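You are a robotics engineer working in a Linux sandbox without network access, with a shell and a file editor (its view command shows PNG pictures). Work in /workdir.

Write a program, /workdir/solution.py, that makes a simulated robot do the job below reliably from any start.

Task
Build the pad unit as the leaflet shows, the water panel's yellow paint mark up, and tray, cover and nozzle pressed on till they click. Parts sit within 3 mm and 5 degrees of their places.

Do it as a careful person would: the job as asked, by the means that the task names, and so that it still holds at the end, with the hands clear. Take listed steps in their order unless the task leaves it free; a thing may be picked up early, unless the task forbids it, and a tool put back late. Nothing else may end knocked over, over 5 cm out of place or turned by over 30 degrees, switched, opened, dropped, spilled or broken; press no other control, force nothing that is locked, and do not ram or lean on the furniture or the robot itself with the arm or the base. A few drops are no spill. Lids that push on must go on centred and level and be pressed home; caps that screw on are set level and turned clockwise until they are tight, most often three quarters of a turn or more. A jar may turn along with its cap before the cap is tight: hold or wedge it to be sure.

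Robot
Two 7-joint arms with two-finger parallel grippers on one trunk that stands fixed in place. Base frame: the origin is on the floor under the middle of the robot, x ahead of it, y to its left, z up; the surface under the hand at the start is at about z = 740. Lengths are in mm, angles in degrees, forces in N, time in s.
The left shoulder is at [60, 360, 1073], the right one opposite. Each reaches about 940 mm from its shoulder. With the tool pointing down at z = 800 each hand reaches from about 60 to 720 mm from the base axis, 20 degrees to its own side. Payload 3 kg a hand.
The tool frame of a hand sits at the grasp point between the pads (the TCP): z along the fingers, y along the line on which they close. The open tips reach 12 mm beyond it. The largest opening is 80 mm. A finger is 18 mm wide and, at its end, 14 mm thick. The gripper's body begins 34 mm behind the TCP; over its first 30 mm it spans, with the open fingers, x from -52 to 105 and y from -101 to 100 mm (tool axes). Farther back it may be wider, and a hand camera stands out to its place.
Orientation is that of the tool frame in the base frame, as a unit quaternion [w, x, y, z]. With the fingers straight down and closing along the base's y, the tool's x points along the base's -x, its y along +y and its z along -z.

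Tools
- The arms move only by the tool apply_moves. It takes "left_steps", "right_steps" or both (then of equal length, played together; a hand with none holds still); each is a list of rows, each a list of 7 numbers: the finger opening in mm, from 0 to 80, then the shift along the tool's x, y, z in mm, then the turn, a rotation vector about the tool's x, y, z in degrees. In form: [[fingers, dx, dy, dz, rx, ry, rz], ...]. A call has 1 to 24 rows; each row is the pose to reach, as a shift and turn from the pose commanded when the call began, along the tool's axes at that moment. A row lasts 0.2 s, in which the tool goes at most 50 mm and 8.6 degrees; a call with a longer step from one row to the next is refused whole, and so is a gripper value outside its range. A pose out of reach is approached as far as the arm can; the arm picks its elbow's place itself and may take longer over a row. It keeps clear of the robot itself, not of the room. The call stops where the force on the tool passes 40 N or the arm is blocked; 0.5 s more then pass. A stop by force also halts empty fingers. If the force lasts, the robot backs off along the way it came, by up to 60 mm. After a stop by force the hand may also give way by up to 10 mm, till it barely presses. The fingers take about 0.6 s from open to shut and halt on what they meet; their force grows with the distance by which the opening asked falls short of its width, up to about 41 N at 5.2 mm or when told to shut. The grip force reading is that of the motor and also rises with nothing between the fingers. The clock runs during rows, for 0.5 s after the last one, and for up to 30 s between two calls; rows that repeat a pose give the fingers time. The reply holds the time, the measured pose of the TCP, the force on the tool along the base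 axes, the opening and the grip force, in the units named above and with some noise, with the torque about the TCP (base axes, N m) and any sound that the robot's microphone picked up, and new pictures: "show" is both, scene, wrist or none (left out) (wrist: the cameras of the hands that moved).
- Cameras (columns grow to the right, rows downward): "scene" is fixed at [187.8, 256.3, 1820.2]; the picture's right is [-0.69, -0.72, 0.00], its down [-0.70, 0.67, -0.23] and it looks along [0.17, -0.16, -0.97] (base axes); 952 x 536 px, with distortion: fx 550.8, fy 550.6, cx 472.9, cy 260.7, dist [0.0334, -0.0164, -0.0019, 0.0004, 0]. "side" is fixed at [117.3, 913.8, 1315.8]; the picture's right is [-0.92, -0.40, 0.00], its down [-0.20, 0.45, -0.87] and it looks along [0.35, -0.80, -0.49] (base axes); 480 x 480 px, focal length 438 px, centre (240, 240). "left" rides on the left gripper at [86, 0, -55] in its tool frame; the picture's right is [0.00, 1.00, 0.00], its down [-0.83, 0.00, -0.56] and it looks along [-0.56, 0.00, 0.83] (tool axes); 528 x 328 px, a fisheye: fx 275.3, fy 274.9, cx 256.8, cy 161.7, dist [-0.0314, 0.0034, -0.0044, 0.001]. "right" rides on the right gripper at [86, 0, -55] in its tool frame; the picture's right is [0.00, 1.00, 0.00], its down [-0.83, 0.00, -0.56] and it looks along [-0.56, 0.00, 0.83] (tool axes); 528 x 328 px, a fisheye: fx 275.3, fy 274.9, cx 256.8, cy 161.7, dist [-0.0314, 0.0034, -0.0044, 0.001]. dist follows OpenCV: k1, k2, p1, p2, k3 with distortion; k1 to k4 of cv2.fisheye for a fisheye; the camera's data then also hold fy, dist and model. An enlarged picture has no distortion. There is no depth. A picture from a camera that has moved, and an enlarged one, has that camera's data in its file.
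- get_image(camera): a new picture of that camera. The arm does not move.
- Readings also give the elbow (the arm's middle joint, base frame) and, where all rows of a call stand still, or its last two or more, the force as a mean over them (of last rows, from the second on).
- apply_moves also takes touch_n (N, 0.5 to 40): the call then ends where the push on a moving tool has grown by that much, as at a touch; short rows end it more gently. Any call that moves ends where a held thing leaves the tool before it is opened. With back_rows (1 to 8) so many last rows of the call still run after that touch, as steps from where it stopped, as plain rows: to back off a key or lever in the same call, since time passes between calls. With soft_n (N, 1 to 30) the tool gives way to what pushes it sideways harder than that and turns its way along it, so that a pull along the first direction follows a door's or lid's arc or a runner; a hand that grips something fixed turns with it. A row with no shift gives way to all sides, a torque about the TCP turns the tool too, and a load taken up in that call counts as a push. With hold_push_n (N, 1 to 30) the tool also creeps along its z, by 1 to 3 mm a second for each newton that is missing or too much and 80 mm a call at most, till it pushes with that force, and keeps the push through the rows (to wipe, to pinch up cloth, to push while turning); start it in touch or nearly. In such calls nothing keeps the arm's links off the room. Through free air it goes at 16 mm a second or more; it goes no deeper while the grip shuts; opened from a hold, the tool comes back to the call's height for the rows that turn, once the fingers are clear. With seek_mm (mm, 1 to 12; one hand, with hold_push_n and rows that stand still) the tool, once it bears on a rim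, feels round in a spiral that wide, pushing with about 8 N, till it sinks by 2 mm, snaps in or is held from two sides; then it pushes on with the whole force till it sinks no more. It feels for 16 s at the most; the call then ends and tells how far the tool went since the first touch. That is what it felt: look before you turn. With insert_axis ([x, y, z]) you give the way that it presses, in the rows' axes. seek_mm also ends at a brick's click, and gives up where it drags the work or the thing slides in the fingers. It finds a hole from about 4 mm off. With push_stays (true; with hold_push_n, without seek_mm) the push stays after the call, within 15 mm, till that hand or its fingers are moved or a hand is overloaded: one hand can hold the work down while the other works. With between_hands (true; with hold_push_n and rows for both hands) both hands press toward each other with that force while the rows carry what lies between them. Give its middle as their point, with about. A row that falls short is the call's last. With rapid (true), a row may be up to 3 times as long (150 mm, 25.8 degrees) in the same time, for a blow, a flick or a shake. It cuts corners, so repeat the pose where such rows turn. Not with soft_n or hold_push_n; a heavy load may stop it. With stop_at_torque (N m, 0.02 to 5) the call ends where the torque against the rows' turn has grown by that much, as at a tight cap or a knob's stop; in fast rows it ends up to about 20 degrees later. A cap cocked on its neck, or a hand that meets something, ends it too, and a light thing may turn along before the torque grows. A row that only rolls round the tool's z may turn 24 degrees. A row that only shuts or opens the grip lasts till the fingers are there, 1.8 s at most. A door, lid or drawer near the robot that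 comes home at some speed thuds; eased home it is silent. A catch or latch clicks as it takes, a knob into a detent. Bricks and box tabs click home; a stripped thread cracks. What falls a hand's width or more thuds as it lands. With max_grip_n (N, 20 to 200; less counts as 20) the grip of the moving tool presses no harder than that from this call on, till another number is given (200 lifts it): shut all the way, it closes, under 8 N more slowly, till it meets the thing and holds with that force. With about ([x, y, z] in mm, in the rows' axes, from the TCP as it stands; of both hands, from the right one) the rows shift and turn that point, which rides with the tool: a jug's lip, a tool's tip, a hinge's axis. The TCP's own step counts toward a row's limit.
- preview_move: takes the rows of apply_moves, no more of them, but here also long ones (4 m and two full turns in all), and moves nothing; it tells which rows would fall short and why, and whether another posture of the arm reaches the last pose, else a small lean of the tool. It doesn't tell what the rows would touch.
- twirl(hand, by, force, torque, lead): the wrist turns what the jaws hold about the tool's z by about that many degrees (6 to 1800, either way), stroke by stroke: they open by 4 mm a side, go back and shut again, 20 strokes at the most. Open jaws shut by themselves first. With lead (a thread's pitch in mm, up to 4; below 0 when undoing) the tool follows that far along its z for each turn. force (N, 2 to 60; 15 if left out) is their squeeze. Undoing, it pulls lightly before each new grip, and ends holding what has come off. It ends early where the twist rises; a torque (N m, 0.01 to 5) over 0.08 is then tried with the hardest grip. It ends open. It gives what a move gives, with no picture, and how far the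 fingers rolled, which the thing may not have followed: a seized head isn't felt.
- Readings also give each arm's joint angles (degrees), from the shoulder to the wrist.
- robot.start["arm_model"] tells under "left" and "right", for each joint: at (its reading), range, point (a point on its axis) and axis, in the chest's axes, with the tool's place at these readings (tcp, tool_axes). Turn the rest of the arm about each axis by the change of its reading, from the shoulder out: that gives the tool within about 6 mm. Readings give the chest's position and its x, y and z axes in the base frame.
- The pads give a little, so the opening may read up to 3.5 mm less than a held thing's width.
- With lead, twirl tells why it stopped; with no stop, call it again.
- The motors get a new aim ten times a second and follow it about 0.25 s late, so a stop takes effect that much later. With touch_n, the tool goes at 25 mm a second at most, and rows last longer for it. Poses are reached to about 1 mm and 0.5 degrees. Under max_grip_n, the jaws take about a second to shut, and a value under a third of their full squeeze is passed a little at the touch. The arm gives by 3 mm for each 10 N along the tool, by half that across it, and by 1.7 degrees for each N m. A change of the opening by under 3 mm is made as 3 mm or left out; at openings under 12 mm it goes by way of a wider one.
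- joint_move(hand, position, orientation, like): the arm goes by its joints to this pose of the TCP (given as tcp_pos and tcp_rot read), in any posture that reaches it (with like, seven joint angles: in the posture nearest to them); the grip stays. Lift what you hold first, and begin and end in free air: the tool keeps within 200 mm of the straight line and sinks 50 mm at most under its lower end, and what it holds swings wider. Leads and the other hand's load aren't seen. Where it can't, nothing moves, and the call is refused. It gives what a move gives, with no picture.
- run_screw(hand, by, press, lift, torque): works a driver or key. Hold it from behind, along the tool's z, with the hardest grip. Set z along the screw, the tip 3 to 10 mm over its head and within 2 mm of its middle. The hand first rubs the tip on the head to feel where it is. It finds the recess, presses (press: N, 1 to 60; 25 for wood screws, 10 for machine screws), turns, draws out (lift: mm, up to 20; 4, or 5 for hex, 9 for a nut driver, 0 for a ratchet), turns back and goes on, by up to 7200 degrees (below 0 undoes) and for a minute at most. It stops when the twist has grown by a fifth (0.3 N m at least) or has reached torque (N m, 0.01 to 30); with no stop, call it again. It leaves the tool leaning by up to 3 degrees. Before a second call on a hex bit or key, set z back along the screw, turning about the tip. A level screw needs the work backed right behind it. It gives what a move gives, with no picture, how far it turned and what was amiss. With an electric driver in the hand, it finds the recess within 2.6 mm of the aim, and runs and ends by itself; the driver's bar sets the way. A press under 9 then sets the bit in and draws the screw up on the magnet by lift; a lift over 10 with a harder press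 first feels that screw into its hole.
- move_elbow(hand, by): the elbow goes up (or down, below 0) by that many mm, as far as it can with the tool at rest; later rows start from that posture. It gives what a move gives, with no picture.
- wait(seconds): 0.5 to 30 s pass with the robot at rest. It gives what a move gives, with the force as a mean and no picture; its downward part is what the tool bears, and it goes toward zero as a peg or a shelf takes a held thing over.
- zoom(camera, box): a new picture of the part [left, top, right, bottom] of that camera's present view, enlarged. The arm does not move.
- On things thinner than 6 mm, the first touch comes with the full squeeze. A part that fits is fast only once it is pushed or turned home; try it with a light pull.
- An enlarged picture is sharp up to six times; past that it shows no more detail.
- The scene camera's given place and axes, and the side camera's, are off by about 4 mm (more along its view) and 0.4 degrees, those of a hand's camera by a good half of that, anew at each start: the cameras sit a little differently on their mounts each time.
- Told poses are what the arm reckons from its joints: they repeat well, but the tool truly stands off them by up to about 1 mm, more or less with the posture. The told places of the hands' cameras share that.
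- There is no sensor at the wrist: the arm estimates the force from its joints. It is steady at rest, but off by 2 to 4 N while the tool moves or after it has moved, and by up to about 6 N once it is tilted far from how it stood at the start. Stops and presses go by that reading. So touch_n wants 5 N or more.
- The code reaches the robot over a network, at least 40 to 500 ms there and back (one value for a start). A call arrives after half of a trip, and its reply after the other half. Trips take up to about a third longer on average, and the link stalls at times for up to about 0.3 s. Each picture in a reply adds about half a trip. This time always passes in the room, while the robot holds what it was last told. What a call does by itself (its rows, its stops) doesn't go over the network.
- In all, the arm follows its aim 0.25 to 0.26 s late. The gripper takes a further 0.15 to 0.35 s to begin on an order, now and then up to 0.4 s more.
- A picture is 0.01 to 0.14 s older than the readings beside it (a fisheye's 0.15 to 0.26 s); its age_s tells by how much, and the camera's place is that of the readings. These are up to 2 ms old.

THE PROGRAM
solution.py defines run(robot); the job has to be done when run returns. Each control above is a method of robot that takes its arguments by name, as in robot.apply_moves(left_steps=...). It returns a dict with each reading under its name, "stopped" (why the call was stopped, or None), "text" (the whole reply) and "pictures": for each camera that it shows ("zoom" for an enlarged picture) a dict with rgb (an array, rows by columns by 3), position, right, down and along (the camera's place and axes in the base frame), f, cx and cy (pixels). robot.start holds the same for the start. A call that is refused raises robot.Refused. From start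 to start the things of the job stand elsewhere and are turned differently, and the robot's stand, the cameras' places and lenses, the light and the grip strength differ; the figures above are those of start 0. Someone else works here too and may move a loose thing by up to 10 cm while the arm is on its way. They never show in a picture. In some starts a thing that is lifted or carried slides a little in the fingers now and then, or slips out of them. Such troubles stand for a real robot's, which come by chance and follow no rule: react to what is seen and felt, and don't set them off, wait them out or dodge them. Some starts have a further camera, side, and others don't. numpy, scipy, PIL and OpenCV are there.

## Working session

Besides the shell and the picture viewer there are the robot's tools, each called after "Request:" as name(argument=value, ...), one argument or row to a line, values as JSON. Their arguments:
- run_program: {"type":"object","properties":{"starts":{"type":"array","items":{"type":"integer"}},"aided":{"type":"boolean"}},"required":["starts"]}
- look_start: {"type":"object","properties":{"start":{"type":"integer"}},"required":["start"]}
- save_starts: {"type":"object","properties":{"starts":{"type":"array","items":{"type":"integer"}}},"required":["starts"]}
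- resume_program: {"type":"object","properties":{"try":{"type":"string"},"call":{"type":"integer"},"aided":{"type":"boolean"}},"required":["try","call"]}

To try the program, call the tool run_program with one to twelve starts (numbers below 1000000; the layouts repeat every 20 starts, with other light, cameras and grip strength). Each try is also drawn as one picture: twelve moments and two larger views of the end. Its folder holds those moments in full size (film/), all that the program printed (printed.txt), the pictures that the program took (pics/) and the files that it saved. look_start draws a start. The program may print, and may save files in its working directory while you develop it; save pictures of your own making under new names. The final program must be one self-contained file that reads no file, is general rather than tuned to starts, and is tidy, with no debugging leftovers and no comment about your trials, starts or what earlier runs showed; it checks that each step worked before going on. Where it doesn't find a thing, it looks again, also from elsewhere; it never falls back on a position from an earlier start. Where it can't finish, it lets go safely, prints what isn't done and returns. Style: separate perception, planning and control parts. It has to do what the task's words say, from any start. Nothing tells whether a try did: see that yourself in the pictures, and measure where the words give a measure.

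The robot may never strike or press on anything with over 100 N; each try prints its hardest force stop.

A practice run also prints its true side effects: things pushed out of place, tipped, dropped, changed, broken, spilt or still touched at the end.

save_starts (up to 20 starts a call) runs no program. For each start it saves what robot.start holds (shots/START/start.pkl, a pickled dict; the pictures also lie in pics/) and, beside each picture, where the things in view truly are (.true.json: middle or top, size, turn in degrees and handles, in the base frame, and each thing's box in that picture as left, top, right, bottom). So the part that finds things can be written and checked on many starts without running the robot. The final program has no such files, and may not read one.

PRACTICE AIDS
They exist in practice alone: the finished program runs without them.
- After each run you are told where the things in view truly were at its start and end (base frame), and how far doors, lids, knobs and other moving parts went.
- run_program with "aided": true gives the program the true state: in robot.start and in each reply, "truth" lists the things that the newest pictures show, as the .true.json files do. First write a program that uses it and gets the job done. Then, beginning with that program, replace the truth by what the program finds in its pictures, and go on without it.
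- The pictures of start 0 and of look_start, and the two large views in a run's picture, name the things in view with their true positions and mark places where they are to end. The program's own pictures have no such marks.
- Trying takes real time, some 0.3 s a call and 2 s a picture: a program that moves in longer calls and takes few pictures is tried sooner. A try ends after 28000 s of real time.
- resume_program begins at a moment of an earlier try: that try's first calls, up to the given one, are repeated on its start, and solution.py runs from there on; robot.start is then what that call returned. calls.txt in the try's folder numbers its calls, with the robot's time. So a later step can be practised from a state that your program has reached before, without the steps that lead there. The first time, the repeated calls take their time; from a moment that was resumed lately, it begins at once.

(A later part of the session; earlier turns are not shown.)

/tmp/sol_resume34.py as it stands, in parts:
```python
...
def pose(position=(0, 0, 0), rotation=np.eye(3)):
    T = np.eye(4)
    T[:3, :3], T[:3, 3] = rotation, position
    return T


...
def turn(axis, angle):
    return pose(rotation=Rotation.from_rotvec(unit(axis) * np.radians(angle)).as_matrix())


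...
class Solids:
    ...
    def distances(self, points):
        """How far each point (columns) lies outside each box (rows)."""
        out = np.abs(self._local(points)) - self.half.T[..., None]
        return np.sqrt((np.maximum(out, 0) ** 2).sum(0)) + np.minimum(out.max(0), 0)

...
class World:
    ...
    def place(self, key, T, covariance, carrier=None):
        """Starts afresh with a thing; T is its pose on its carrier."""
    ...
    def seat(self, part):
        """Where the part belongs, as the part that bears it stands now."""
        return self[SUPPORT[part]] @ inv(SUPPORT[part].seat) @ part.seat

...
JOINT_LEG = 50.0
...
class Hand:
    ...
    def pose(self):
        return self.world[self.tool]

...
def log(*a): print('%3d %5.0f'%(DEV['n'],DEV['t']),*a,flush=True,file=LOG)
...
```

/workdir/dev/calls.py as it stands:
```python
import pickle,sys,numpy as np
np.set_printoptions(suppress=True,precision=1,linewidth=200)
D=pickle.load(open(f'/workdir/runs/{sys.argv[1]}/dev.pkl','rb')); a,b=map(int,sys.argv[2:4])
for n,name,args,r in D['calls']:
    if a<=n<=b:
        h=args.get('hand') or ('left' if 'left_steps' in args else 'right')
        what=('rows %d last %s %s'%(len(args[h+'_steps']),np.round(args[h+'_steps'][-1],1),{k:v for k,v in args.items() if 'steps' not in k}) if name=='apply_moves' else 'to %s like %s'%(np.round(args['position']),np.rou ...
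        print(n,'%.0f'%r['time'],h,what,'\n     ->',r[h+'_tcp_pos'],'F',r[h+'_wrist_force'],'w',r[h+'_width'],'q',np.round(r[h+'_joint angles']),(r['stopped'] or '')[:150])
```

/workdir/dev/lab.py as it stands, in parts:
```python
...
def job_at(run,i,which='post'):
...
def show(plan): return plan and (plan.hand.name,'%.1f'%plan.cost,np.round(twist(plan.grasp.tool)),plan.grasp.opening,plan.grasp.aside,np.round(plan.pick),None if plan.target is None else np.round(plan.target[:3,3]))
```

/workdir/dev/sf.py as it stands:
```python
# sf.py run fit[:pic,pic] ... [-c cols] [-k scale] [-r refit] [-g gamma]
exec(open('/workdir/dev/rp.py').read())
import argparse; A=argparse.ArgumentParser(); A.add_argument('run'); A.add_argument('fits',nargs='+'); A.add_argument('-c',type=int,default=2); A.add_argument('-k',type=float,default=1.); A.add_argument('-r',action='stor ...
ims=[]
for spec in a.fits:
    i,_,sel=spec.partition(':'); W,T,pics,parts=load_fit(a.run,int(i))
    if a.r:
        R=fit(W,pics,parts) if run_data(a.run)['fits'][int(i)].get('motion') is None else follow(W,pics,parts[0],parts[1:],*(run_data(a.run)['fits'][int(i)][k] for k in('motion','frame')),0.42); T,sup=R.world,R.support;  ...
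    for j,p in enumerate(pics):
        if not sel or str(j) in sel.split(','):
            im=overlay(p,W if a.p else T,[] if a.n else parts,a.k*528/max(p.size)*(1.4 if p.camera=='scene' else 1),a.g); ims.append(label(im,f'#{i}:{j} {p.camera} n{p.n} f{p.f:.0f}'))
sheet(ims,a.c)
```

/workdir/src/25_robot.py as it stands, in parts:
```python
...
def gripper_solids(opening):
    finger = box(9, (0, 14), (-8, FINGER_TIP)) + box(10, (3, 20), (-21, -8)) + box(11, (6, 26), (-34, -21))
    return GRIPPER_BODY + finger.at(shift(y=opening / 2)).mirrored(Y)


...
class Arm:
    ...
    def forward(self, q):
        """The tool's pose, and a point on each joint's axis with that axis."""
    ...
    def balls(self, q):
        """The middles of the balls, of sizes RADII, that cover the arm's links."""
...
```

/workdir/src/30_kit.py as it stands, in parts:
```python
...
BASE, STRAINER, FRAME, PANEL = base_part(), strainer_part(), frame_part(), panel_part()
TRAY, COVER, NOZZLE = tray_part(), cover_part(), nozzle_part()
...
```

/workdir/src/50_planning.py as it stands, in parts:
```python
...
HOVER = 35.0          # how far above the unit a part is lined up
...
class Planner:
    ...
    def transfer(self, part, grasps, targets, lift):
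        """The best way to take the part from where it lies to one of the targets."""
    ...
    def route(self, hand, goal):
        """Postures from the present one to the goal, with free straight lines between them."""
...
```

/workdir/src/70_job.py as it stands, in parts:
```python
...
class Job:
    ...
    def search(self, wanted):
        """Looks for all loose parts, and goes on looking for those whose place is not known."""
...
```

```bash
cd /workdir && export OMP_NUM_THREADS=1; cat > /tmp/t1.py <<'E'
exec(open('dev/lab.py').read())
job=job_at('030_start66',86); W=job.world; part=NOZZLE
seats=[W.seat(part)@turn(Z,a) for a in part.turns]
plan=job.planner.transfer(part,part.grasps,seats,part.depth+HOVER)
print(show(plan),plan.place,plan.parts)
h=plan.hand; print(h.arm.low,h.arm.high)
print(h.arm.forward(plan.place[None])[0][0]); print(h.arm.balls(plan.place[None])[0])
print(job.hands[1].joints, job.hands[1].pose[:3,3])
job=job_at('030_start69',37); W=job.world; part=STRAINER
h=job.hands[1]; print(h.joints)
r=job.planner.route(h,np.array([29,18,0,138,0,24,59.])); print(r)
for q in np.linspace(r[0],r[1],5): print(q,h.arm.forward(q[None])[0][0,:3,3],h.arm.balls(q[None])[0][[3,9,14]].round().tolist())
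job=job_at('030_start69',75); h=job.hands[1]; print(h.joints, job.hands[0].joints)
r=job.planner.route(h,np.array([-28,-32,0,131,0,81,-28.])); print(r)
for a,b in zip(r,r[1:]):
  for q in np.linspace(a, b, int(np.abs(a - b).max() / JOINT_LEG) + 2): print(q,h.arm.forward(q[None])[0][0,:3,3],h.arm.balls(q[None])[0][[3,9,14]].round().tolist())
E
python /tmp/t1.py
```

```text
('left', '10.9', array([   3.,    0.,   22., -127.,   -0.,  127.]), 30.5, 0.0, array([ 52.,  18.,   0., 133.,  -0.,  29.,  34.]), array([ 491.,   33., 1110.])) [   8.    51.6   26.6   53.    50.8  148.7 -111.1] (3.0, np.float64(2.9017001020882063), np.float64(5.018146622828924))
[-164.  -99. -164.    6. -164.  -33. -209.] [164.  99. 164. 174. 164. 179. 119.]
[[   0.     0.    -1.   494.5]
 [   0.    -1.    -0.    33.1]
 [  -1.    -0.    -0.  1183.4]
 [   0.     0.     0.     1. ]]
[[  60.   360.  1072.9]
 [ 145.9  347.9 1141.6]
 [ 231.7  335.8 1210.2]
 [ 345.5  282.4 1211.3]
 [ 418.7  274.9 1276.9]
 [ 478.7  241.2 1263.8]
 [ 530.1  197.9 1289.9]
 [ 581.4  158.2 1306.7]
 [ 641.4  120.8 1302.9]
 [ 701.3   90.7 1280.5]
 [ 701.2  110.5 1229.2]
 [ 701.2  121.3 1201.2]
 [ 649.5   33.6 1183.4]
 [ 694.5   33.8 1183.4]
 [ 739.5   33.9 1183.4]]
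[-27.5 -31.5  -0.3 130.5  -0.2  81.  -27.7] [ 400.6 -540.5 1199.4]
[ 53.7  12.7 -49.3 146.1  21.4  27.2 108.6]
[[ 53.7  12.7 -49.3 146.1  21.4  27.2 108.6]
 [ 50.  -32.3 -28.7 145.7 -18.   66.  109.3]
 [ 29.   18.    0.  138.    0.   24.   59. ]]
[ 53.7  12.7 -49.3 146.1  21.4  27.2 108.6] [ 511.6 -350.3  855.8] [[183.0, -299.0, 1369.0], [443.0, -261.0, 1063.0], [512.0, -350.0, 1101.0]]
[ 52.8   1.5 -44.1 146.   11.5  36.9 108.8] [ 494.8 -286.   898. ] [[147.0, -341.0, 1387.0], [423.0, -234.0, 1117.0], [513.0, -309.0, 1141.0]]
[ 51.9  -9.8 -39.  145.9   1.7  46.6 108.9] [ 472.4 -246.5  953. ] [[107.0, -385.0, 1395.0], [395.0, -220.0, 1174.0], [500.0, -272.0, 1195.0]]
[ 50.9 -21.  -33.8 145.8  -8.2  56.3 109.1] [ 448.3 -232.8 1012.9] [[65.0, -427.0, 1393.0], [359.0, -217.0, 1230.0], [471.0, -246.0, 1257.0]]
[ 50.  -32.3 -28.7 145.7 -18.   66.  109.3] [ 425.7 -242.3 1074. ] [[21.0, -468.0, 1379.0], [316.0, -224.0, 1282.0], [429.0, -234.0, 1319.0]]
[ 72.9   4.9   6.9 150.4 -89.2 111.1 -25.9] [ 45.6  14.9   2.9  90.2  -1.4  75.3 -41.1]
[[ 72.9   4.9   6.9 150.4 -89.2 111.1 -25.9]
 [ 60.3 -33.3  20.4 150.3 -49.3 127.  -42.2]
 [ 58.4 -69.   13.7 161.2 -71.7 126.1 -75.6]
 [-30.3 -46.3  -3.9 140.3  -2.8  86.  -32.7]
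 [-28.  -32.    0.  131.    0.   81.  -28. ]]
[ 72.9   4.9   6.9 150.4 -89.2 111.1 -25.9] [ 342.3  -60.3 1056.1] [[83.0, -253.0, 1381.0], [109.0, -83.0, 1037.0], [124.0, 19.0, 980.0]]
[ 60.3 -33.3  20.4 150.3 -49.3 127.  -42.2] [ 235.2 -229.4 1204.6] [[-19.0, -440.0, 1380.0], [42.0, -94.0, 1216.0], [126.0, -10.0, 1217.0]]
[ 60.3 -33.3  20.4 150.3 -49.3 127.  -42.2] [ 235.2 -229.4 1204.6] [[-19.0, -440.0, 1380.0], [42.0, -94.0, 1216.0], [126.0, -10.0, 1217.0]]
[ 58.4 -69.   13.7 161.2 -71.7 126.1 -75.6] [ 235.2 -369.4 1304.6] [[-96.0, -577.0, 1261.0], [57.0, -224.0, 1254.0], [126.0, -150.0, 1317.0]]
[ 58.4 -69.   13.7 161.2 -71.7 126.1 -75.6] [ 235.2 -369.4 1304.6] [[-96.0, -577.0, 1261.0], [57.0, -224.0, 1254.0], [126.0, -150.0, 1317.0]]
[ 14.  -57.6   4.9 150.7 -37.2 106.  -54.2] [ 271.8 -428.  1203.7] [[-158.0, -407.0, 1312.0], [195.0, -242.0, 1326.0], [302.0, -257.0, 1376.0]]
[-30.3 -46.3  -3.9 140.3  -2.8  86.  -32.7] [ 308.2 -539.6 1199.2] [[-91.0, -278.0, 1351.0], [272.0, -433.0, 1406.0], [308.0, -540.0, 1444.0]]
[-30.3 -46.3  -3.9 140.3  -2.8  86.  -32.7] [ 308.2 -539.6 1199.2] [[-91.0, -278.0, 1351.0], [272.0, -433.0, 1406.0], [308.0, -540.0, 1444.0]]
[-28. -32.   0. 131.   0.  81. -28.] [ 398.2 -539.6 1199.2] [[-26.0, -314.0, 1385.0], [353.0, -436.0, 1406.0], [398.0, -540.0, 1444.0]]
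```

```bash
cd /workdir && export OMP_NUM_THREADS=1; cat > /tmp/t2.py <<'E'
exec(open('dev/lab.py').read())
job=job_at('030_start66',86)
Q={'left':[],'right':[]}
for f in glob.glob('runs/0[23]*/dev.pkl'):
    D=pickle.load(open(f,'rb'))
    for c in D['calls']:
        if c[1]=='joint_move': Q[c[2]['hand']].append(c[3][c[2]['hand']+'_joint angles'])
def gaps(arm,q):
    T=arm.forward(q)[0]; b=arm.balls(q)
    loc=np.einsum('nji,nkj->nki',T[:,:3,:3],b-T[:,None,:3,3])
    return gripper_solids(80).distances(loc.reshape(-1,3)).min(0).reshape(len(q),-1)-arm.RADII
for h in job.hands:
    q=np.array(Q[h.name]); g=gaps(h.arm,q); print(h.name,len(q),'min gaps',g.min(0)[:12]); print(np.percentile(g,1,axis=0)[:12]); print('q range',q.min(0),q.max(0))
    print(q[np.argsort(-q[:,5])[:8]]); print(q[np.argsort(-q[:,3])[:5]])
print(gaps(job.hands[0].arm,np.array([[8,51.6,26.6,53,50.8,148.7,-111.1]]))[0,:12])
print(gaps(job.hands[1].arm,np.array([[58.4,-69.,13.7,161.2,-71.7,126.1,-75.6],[50,-32.3,-28.7,145.7,-18,66,109.3]]))[:,:12])
E
python /tmp/t2.py; grep -c "was refused" runs/0[123]*/log.txt | grep -v ":0"
```

```text
left 2463 min gaps [ 82.4 128.4 212.8 172.9 166.6 106.9  75.9  58.5  20.3   3.6   3.    7. ]
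[134.  194.9 273.5 250.5 241.9 177.3 137.9 103.7  49.7   3.6   3.    7. ]
q range [ -28.7  -70.   -30.3   47.3 -145.7   -2.  -194. ] [ 86.4  58.2  52.3 167.7 113.5 134.6 106.7]
[[  34.1   41.2   -0.8   53.5  -12.2  134.6   49.7]
 [  32.5   39.4   -1.1   55.6   -8.6  133.5    5.1]
 [  29.1   36.6    1.5   59.1   -6.1  131.2  -38.8]
 [  27.5   34.3    1.3   61.8   -2.6  129.5  -83.8]
 [  23.5   32.5    4.6   63.9   -0.3  128.3 -127.4]
 [  22.3   30.5    4.1   66.4    3.2  126.7 -172.7]
 [  22.    22.2   13.5   76.1   35.1  126.4  -53.3]
 [  40.5   21.3   -1.6   85.6  -31.5  123.     2.9]]
[[ -17.7  -13.8   -4.4  167.7   75.1   66.3  104.4]
 [  16.4  -53.3    3.4  167.5    3.    65.6  -27.9]
 [  42.4  -31.9    9.3  167.4    6.3   44.3  -21.6]
 [  41.5  -26.7   -5.8  166.8   -4.5   40.   -50.4]
 [  33.8  -25.1   -3.3  166.7 -142.7   59.1  -23.4]]
right 2199 min gaps [ 61.8 116.  189.2 191.8 184.7 126.1  99.   65.7  17.1   3.6   3.1   7.1]
[116.6 164.1 229.2 228.3 219.6 157.5 122.4  94.2  41.2   3.6   3.1   7.1]
q range [ -40.3  -64.6  -69.    48.  -156.3    9.2 -200.9] [ 90.8  61.3  48.8 168.9  97.4 130.6 108.8]
[[ 60.2 -39.4  -2.6 150.9 -65.8 130.6 -47.6]
 [ 36.7 -31.1 -10.9 147.2 -24.  127.3 -15.5]
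 [ 59.2 -33.6  21.4 150.3 -49.2 126.4 -42.6]
 [ 71.2 -59.6   6.1 155.4 -77.3 124.5 -67.8]
 [ 71.5 -60.2   6.2 155.7 -77.4 124.4 -68. ]
 [ 71.5 -60.7   6.1 156.3 -78.  124.1 -68.3]
 [  8.4 -22.6 -15.1 143.8  18.4 122.1  15.6]
 [ 10.   38.1   0.4  53.8  14.  121.2 -21.7]]
[[  44.1  -34.9   12.2  168.9  -59.9   66.9 -167.6]
 [  44.3  -34.8   12.   168.8  -59.7   66.9 -167.9]
 [  49.1  -64.6   22.2  168.4  -63.   103.4  -61.2]
 [  30.6  -18.4   -2.8  167.8   -9.2   33.5  -49.3]
 [  41.3  -13.1    8.5  167.7 -127.2   73.1  -18.9]]
[443.  357.  283.5 149.6 131.3  70.7  55.2  63.8  55.5  32.8   7.8   7. ]
[[135.8 141.7 194.8 212.9 191.4 134.   99.8  70.3  21.2   7.9   3.1   8.9]
 [214.1 263.  319.  308.7 284.2 215.6 168.7 129.   67.2   5.1   3.1  10.9]]
runs/018_start2/log.txt:2
runs/022_start26/log.txt:2
runs/023_start20/log.txt:1
runs/024_start39/log.txt:1
runs/025_start46/log.txt:1
runs/030_start66/log.txt:3
runs/030_start69/log.txt:2
```

```bash
cd /workdir && export OMP_NUM_THREADS=1; sed -n 186,275p runs/030_start57/log.txt | cut -c1-260; python dev/calls.py 030_start57 352 362 | cut -c1-400
```

```text
344   451 views left 51 [([-44, 250, 135], 10.8, 11.6), ([44, 250, 135], 10.7, 11.8), ([-154, -129, 107], 9.1, 11.9)]
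346   456 follow left 2 5.4s 51.0 want [ 24   3   0 100  34  60 -69] off 11.0
351   458 #75 follow 0.80:9*,0.79:0,0.79:-9 llrs cover 0.80 d0.6/0.2 T-B[0.3 0.3 1.4] y-90.0 t0; tray 0.76 d0.3/0.1 T-B[-0.1  0.4  0.1] y-90.0 t0; frame 0.68 d0.3/0.1 T-B[-0.2  0.4 -0. ] y-90.0 t0
351   458   > cover off [ 0.6 -0.9 35.7  0.  -0.1 -0.1] doubt [0.21 0.45 0.33] ('slid', array([ 0.7,  0.1,  4.8,  0.2, -0.3,  0. ]))
356   463 #76 follow 0.80:23*,0.80:11,0.80:3 llr cover 0.80 d0.6/0.1 T-B[ 0.2 -0.1  1.7] y-90.0 t0; tray 0.78 d0.6/0.1 T-B[0.2 0.8 0.3] y-90.0 t0; frame 0.68 d0.4/0.0 T-B[-0.1  0.6  0. ] y-90.0 t0
356   463   > cover off [-0.1  0.8 13.6  0.1 -0.  -0. ] doubt [0.21 0.38 0.33] ('slid', array([ 0.4,  0.1,  5.1,  0.2, -0.4,  0. ]))
357   468 down [-0.3  0.6  0.2] False [ 0.5 -1.   3.4]
358   473 TEXT ['heard: snap']
358   473 aim reset right apply_moves [ -0.8  -0.1 -17.9   0.8  -0.4  -0.1]
358   473 TROUBLE the right hand fell 18 mm and 1 degrees short
360   478 aim reset right apply_moves [ 0.2 -0.7 18.4 -0.8  0.2  0.1]
360   478 TROUBLE the right hand fell 18 mm and 1 degrees short
366   479 #77 follow 0.00:-41,0.84:28,0.84:29* llrrs cover 0.84 d5.7/0.8 T-B[-0.  -0.2  1.4] y-90.0 t0; tray 0.76 d0.2/0.1 T-B[0.3 0.4 0.2] y-90.0 t0; frame 0.75 d0.1/0.1 T-B[-0.1  0.3  0. ] y-90.0 t0
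366   479   > FINAL True cover off [ 0.3  0.5 -1.2  0.1 -0.  -0.1] doubt [0.18 0.18 0.23]
367   485 follow right 2 5.6s 50.0 want [-28 -32   0 131   0  81 -28] off 0.4
369   489 follow left 2 2.8s 41.0 want [-28 -32   0 131   0  81 -28] off 0.4
371   490 #78 follow 0.82:-1*,0.82:-5,0.82:-10 s nozzle 0.82 d0.0/0.0 T-B[ 0.8 -1.   0.4] y-120.0 t90
371   490 plan nozzle None
371   490 aside nozzle ('right', '7.7', array([  3.,   4.,   8.,  80., -62., -80.]), 56, array([ -2.,  22.,   0., 126.,   0.,  32., -77.]), array([466., -73., 762.]))
373   500 follow right 2 9.4s 54.0 want [ -2  22   0 126   0  32 -77] off 0.2
375   501 #79 follow 0.85:1*,0.87:-2,0.88:-7 r nozzle 0.85 d0.1/0.1 T-B[ 0.7 -0.9  0.4] y-120.0 t90
375   501 moved by 0.1
378   508 out of sight
380   511 grip right nozzle 0.0 26.6 [-0.1 -1.1  1.1]
381   513 TROUBLE the fingers closed to 0 mm on the nozzle
384   518 follow right 2 3.3s 54.0 want [-28 -32   0 131   0  81 -28] off 0.4
387   521 #80 follow 0.00:0,0.00:-3,0.00:-6 NONE s nozzle 0.18 d10.3/5.3 T-B[84.6 58.8  0.4] y-133.0 t90
389   521 #81 identify s nozzle 0.50 d3.1/3.9 T-B[  17.  -753.6   12. ] y-133.0 t90
389   521    in view 1.00 support 0.19
389   521    distinction 0.589
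389   521 #82 identify s nozzle 0.55 d9.1/4.1 T-B[  21.9 -759.2   12. ] y-133.0 t90
389   521    in view 1.00 support 0.22
389   521    distinction 0.566
390   521 #83 identify s nozzle 0.36 d5.9/11.5 T-B[  25.9 -769.1   12. ] y-133.0 t90
390   521    in view 1.00 support 0.02
390   521    distinction 0.580
390   521 #84 identify s nozzle 0.43 d7.4/7.8 T-B[  19.8 -765.8   12. ] y-133.0 t90
390   521    in view 1.00 support 0.04
390   521    distinction 0.552
391   521 #85 identify s nozzle 0.37 d2.7/3.5 T-B[  23.  -763.9   12. ] y-133.0 t90
391   521    in view 1.00 support 0.05
391   521    distinction 0.079
391   521 #86 identify s nozzle 0.43 d1.7/7.3 T-B[  26.4 -764.4   12. ] y-133.0 t90
391   521    in view 1.00 support 0.05
391   521    distinction 0.592
392   521 #87 identify s nozzle 0.51 d3.9/5.1 T-B[  28.7 -750.1   -1. ] y-133.0 t90
392   521    in view 1.00 support 0.22
392   521    distinction 0.009
392   521 #88 identify s nozzle 0.49 d12.1/0.4 T-B[  25.  -757.8   -1. ] y-133.0 t90
392   521    in view 1.00 support 0.16
392   521    distinction 0.005
392   521 plan nozzle None
392   521 aside nozzle ('right', '9.2', array([  3.,   4.,   8.,  80., -62., -80.]), 56, array([ -2.,  22.,   0., 126.,   0.,  32., -77.]), array([466., -73., 762.]))
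394   535 follow right 2 13.5s 54.0 want [ -2  22   0 126   0  32 -77] off 0.2
396   536 #89 follow 0.00:0,0.00:-3,0.00:-6 NONE r nozzle 0.20 d5.0/1.5 T-B[80.  56.1  0.4] y-133.0 t90
398   536 #90 identify r nozzle 0.55 d4.1/0.8 T-B[-0.   2.9 -0.1] y-133.0 t90
398   536    in view 1.00 support 0.55
398   536    distinction 0.311
398   536 #91 identify r nozzle 0.86 d1.1/17.1 T-B[ 1.1 -0.7  0.1] y-133.0 t90
398   536    in view 1.00 support 0.86
398   536    distinction 0.592
398   536 moved by 98.9
398   536 plan nozzle None
398   536 aside nozzle ('right', '13.2', array([  4.,   0.,   7.,  11., -94., -12.]), 33, array([-20.,  33.,  24., 112., -27.,  36.,  50.]), array([465.,  15., 762.]))
401   548 follow right 3 12.0s 127.0 want [-20  33  24 112 -27  36  50] off 1.3
403   549 #92 follow 0.82:-1*,0.82:-5,0.83:-11 r nozzle 0.82 d0.5/0.0 T-B[ 0.7 -0.8  0.1] y-133.0 t90
403   549 moved by 0.5
408   557 #93 follow 0.76:0*,0.76:-5,0.76:-11 r nozzle 0.76 d0.0/0.0 T-B[ 0.6 -0.8  0.1] y-133.0 t90
408   557 moved by 0.0
410   561 grip right nozzle 23.4 33.9 [ 0.  -0.3 -1.3]
414   566 #94 follow 0.73:-3*,0.80:-8,0.78:-14 r nozzle 0.73 d0.4/0.3 T-B[ 0.  -0.4  0.3] y-132.0 t90
417   572 follow right 4 6.6s 73.0 want [ 43  22   0 131   4  21 -23] off 0.9
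419   574 #95 follow 0.76:-1*,0.80:-6,0.80:-13 r nozzle 0.76 d0.2/0.2 T-B[ 0.5 -0.2  0.9] y-43.0 t90
425   584 #96 follow 0.82:-2*,0.83:-5,0.83:-10 r nozzle 0.82 d0.6/0.5 T-B[ 0.5 -0.7 -0. ] y-42.0 t90
425   584 moved by 0.7
425   584 plan nozzle ('left', '7.3', array([  3.,   0.,  22.,  -0., -90.,  -0.]), 30.5, array([ 43.,  19.,   0., 131.,  -0.,  30.,  90.]), array([ 640., -116., 1110.]))
428   590 follow right 3 6.3s 70.0 want [-28 -32   0 131   0  81 -28] off 0.4
432   598 follow left 3 6.5s 118.0 want [ 43  19   0 131   0  30  90] off 0.2
434   600 #97 follow 0.82:-0*,0.82:-5,0.83:-10 l nozzle 0.82 d0.3/0.0 T-B[ 0.2 -0.6 -0. ] y-42.0 t90
434   600 moved by 0.3
439   608 #98 follow 0.78:-1*,0.79:-6,0.78:-12 l nozzle 0.78 d0.1/0.0 T-B[ 0.1 -0.6  0.1] y-42.0 t90
439   608 moved by 0.1
441   612 grip left nozzle 15.6 34.4 [ 4.9  0.8 -2.2]
443   615 TEXT ['stopped in row 5 (left hand): the held thing left the tool; the commanded pose is now the measured one']
444   616 TROUBLE the nozzle slipped out of the fingers
449   626 follow left 3 7.3s 118.0 want [-28 -32   0 131   0  81 -28] off 0.4
453   629 #99 identify s nozzle 0.83 d3.8/1.2 T-B[-1.4  1.7 -0. ] y-36.0 t90
453   629    in view 1.00 support 0.83
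453   629    distinction 0.429
453   629 #100 identify s nozzle 0.47 d2.5/4.6 T-B[-2.3  0.9 -0. ] y-36.0 t90
352 462 right rows 7 last [ 0.  -0.6  0.4 23.  -0.3 -0.  -0.2] {'touch_n': 8.0} 
     -> [640.0, -116.3, 1128.8] F [-0.5, -0.8, 1.0] w 26.1 q [ 23.  13.   0.  93.  -0.  74. -67.] 
357 468 right rows 14 last [ 0.   0.8  0.2 22.4  0.1  0.1  0.1] {'touch_n': 8.0} 
     -> [639.7, -116.5, 1115.7] F [0.5, -1.0, 3.4] w 26.1 q [ 23.  13.   0.  95.  -0.  72. -67.] stopped in row 13 (right hand): the force on the tool changed by as much as was asked; the commanded pose now lies on the row's line, as far along as 
358 473 right rows 23 last [ 0.  -0.2 -0.1 25.   0.  -0.  -0. ] {'touch_n': 30.0} 
     -> [640.2, -116.1, 1108.6] F [-1.4, -1.9, 30.1] w 26.1 q [ 22.  13.   0.  96.  -0.  70. -67.] 
359 475 right rows 3 last [45.  0.  0.  0.  0.  0.  0.] {} 
     -> [640.6, -116.2, 1108.6] F [1.9, -0.9, -1.1] w 45.3 q [ 22.  13.   0.  96.  -0.  70. -67.] 
360 478 right rows 9 last [ 45.   0.  -0. -80.   0.   0.   0.] {} 
     -> [640.2, -116.3, 1170.2] F [-0.9, -0.1, -1.4] w 45.3 q [ 22.  13.   1.  87.  -0.  80. -67.] 
```

```bash
cd /workdir && sed -n 66,80p runs/030_start65/log.txt | cut -c1-260; sed -n 44,60p runs/030_start69/log.txt | cut -c1-260
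```

```text
 67    73 #29 follow 0.87:12*,0.87:5,0.87:-1 s cover 0.87 d0.1/0.0 T-B[-0.8  0.7 -0.1] y0.0 t0
 68    73 #30 follow 0.76:17*,0.76:9,0.76:4 s tray 0.76 d0.1/0.1 T-B[-0.8  0.4  0.2] y102.0 t0
 68    73    ends tray 0.132 0.370
 69    73 #31 follow 0.83:6*,0.83:-1,0.83:-7 s nozzle 0.83 d0.0/0.0 T-B[-1.  -1.   0.3] y-73.0 t90
 69    73 plan frame ('right', '6.0', array([ -23., -128.,  112.,  127.,    0.,  127.]), 40.3, array([  53.,   34.,    0.,   99.,    0.,   47., -127.]), array([540., -16., 798.]))
 72    81 follow right 3 8.4s 99.0 want [  53   34    0   99    0   47 -127] off 0.8
 74    82 #32 follow 0.56:1*,0.58:-1,0.58:-6 r frame 0.56 d1.4/0.2 T-B[-1.1  0.1  0.1] y-90.0 t90
 74    82 moved by 1.6
 79    90 #33 follow 0.52:3,0.50:-2,0.52:-7 NONE r frame 0.52 d0.6/0.3 T-B[-1.2 -0.1  0. ] y-90.0 t90
 80    90 TROUBLE the frame is no longer where it was
 84   100 follow right 3 9.4s 99.0 want [-28 -32   0 131   0  81 -28] off 0.5
 87   102 #34 follow 0.87:6*,0.88:2,0.88:-4 s panel 0.87 d0.1/0.1 T-B[-1.2 -2.3 -0.1] y-52.0 t90
 87   102    ends panel 0.492 1.896
 88   102 #35 follow 0.88:14*,0.88:6,0.88:-0 s cover 0.88 d0.1/0.0 T-B[-1.6 -0.1 -0.4] y0.0 t0
 89   102 #36 follow 0.78:19*,0.78:11,0.78:4 s tray 0.78 d0.1/0.1 T-B[-1.6 -0.6  0.3] y102.0 t0
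 31    31 #19 follow 0.82:-0*,0.83:-4,0.83:-8 r strainer 0.82 d0.3/0.0 T-B[-0.4  0.8 -0.1] y-101.0 t0
 31    31 moved by 0.3
 36    39 #20 follow 0.00:0,0.00:-3,0.00:-6 NONE r strainer 0.26 d5.4/0.2 T-B[ 76.2 -31.4  -0.1] y-108.0 t0
 38    39 #21 identify r strainer 0.00 d0.0/0.0 T-B[ 24. -39.  -7.] y-108.0 t0
 38    39    in view 0.12 support -0.28
 39    39 #22 identify r strainer 0.00 d0.0/0.0 T-B[ 24. -39.  -7.] y-108.0 t0
 39    39    in view 0.03 support -0.37
 40    39 #23 identify r strainer 0.14 d0.0/0.0 T-B[ 21. -39.  -7.] y-108.0 t0
 40    39    in view 0.35 support 0.09
 40    39 TROUBLE the strainer is no longer where it was
 45    50 follow right 4 6.9s 92.0 want [-28 -32   0 131   0  81 -28] off 0.4
 48    53 #24 follow 0.80:54*,0.80:45,0.80:39 s frame 0.80 d0.0/0.0 T-B[-1.4  1.6 -0.2] y-90.0 t90
 49    53 #25 follow 0.87:5*,0.87:1,0.87:-4 s panel 0.87 d0.1/0.0 T-B[-0.6 -0.3 -0.5] y-28.0 t90
 49    53    ends panel 0.500 1.508
 50    53 #26 follow 0.87:16*,0.87:8,0.87:2 s cover 0.87 d0.1/0.0 T-B[-0.5  1.7 -0.3] y0.0 t0
 51    53 #27 follow 0.83:24*,0.83:16,0.83:10 s tray 0.83 d0.1/0.0 T-B[-0.6  1.7 -0.2] y95.0 t0
 51    53    ends tray 0.153 0.461
```

```bash
cd /workdir && export OMP_NUM_THREADS=1; python dev/sf.py 030_start65 32,33 -c 2 -k 0.8; cat > /tmp/t3.py <<'E'
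import glob,pickle,re,numpy as np,collections
S=collections.defaultdict(list); N=collections.defaultdict(list)
for f in sorted(glob.glob('runs/02[2-9]*/log.txt')+glob.glob('runs/030*/log.txt')):
    L=open(f).read().split('\n')
    for i,l in enumerate(L):
        m=re.search(r'#(\d+) follow (\S+) (NONE )?(\w+) (\w+) ([\d.]+) d(\S+) T-B\[([^\]]+)\]',l)
        if not m or ';' in l: continue
        if not any(k in ' '.join(L[i+1:i+3]) for k in('moved by','ends','identify','TROUBLE')) and m[4]!='s': continue
        e=np.linalg.norm(np.array(m[8].split(),float)); s=float(m[6])
        (S if e<8 else N)[m[5],m[4]=='s'].append((s,f.split('/')[1],m[1]))
for k in sorted(S): print(k,len(S[k]),'true low',sorted(S[k])[:4],'| false high',sorted(N[k])[::-1][:3])
rows=[]
for f in glob.glob('runs/0[23]*/dev.pkl'):
    D=pickle.load(open(f,'rb'))
    for c in D['calls']:
        if c[2].get('touch_n',0)>=30:
            m=re.search(r'row (\d+)',c[3].get('stopped') or ''); h='left' if 'left_steps' in c[2] else 'right'
            rows.append((int(m[1]) if m else 99,c[3][h+'_wrist_force'][2]))
print(collections.Counter(r[0] for r in rows), np.percentile([r[1] for r in rows],[0,10,50,90,100]))
E
python /tmp/t3.py
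```

```text
('cover', False) 84 true low [(0.63, '025_start42', '72'), (0.69, '025_start43', '74'), (0.7, '024_start39', '90'), (0.7, '025_start44', '77')] | false high [(0.3, '025_start41', '77'), (0.19, '028_start56', '72'), (0.11, '024_start35', '72')]
('cover', True) 223 true low [(0.69, '024_start39', '72'), (0.75, '030_start61', '27'), (0.77, '025_start44', '15'), (0.78, '025_start44', '34')] | false high [(0.0, '025_start41', '75'), (0.0, '025_start41', '59'), (0.0, '025_start41', '43')]
('frame', False) 90 true low [(0.48, '028_start52', '33'), (0.48, '028_start59', '35'), (0.5, '024_start32', '33'), (0.5, '025_start40', '33')] | false high []
('frame', True) 96 true low [(0.66, '025_start45', '27'), (0.68, '025_start45', '13'), (0.69, '025_start47', '13'), (0.69, '030_start66', '29')] | false high [(0.65, '028_start55', '13')]
('nozzle', False) 186 true low [(0.42, '028_start56', '126'), (0.44, '024_start33', '80'), (0.48, '028_start56', '127'), (0.49, '025_start46', '85')] | false high [(0.68, '028_start57', '79'), (0.64, '028_start56', '106'), (0.58, '028_start56', '109')]
('nozzle', True) 270 true low [(0.0, '028_start52', '60'), (0.0, '028_start58', '70'), (0.32, '028_start56', '128'), (0.67, '028_start52', '76')] | false high [(0.67, '028_start57', '84'), (0.65, '028_start57', '86'), (0.65, '028_start57', '83')]
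('panel', False) 83 true low [(0.74, '024_start39', '67'), (0.75, '030_start51', '48'), (0.77, '024_start39', '54'), (0.77, '024_start39', '66')] | false high []
('panel', True) 138 true low [(0.56, '030_start61', '40'), (0.57, '030_start61', '53'), (0.6, '030_start61', '26'), (0.73, '024_start30', '14')] | false high []
('strainer', False) 130 true low [(0.55, '030_start64', '32'), (0.67, '028_start51', '22'), (0.69, '025_start44', '22'), (0.71, '025_start48', '22')] | false high [(0.4, '025_start43', '19'), (0.26, '030_start69', '20'), (0.2, '030_start51', '19')]
('strainer', True) 52 true low [(0.68, '024_start31', '17'), (0.68, '024_start37', '17'), (0.69, '030_start51', '17'), (0.72, '024_start31', '29')] | false high [(0.07, '024_start39', '24')]
('tray', False) 101 true low [(0.64, '025_start49', '67'), (0.65, '025_start49', '69'), (0.69, '024_start30', '62'), (0.69, '025_start49', '72')] | false high []
('tray', True) 176 true low [(0.53, '024_start39', '73'), (0.62, '030_start61', '28'), (0.68, '030_start61', '42'), (0.7, '025_start46', '43')] | false high [(0.2, '024_start31', '28'), (0.18, '028_start54', '30'), (0.18, '025_start36', '63')]
Counter({20: 37, 19: 21, 21: 17, 23: 16, 18: 15, 22: 13, 17: 12, 99: 3, 16: 2}) [-4.9  -0.75  1.2   3.25 30.1 ]Traceback (most recent call last):
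  File "/workdir/dev/sf.py", line 6, in <module>
    i,_,sel=spec.partition(':'); W,T,pics,parts=load_fit(a.run,int(i))
                                                               ~~~^^^
ValueError: invalid literal for int() with base 10: '32,33'
```

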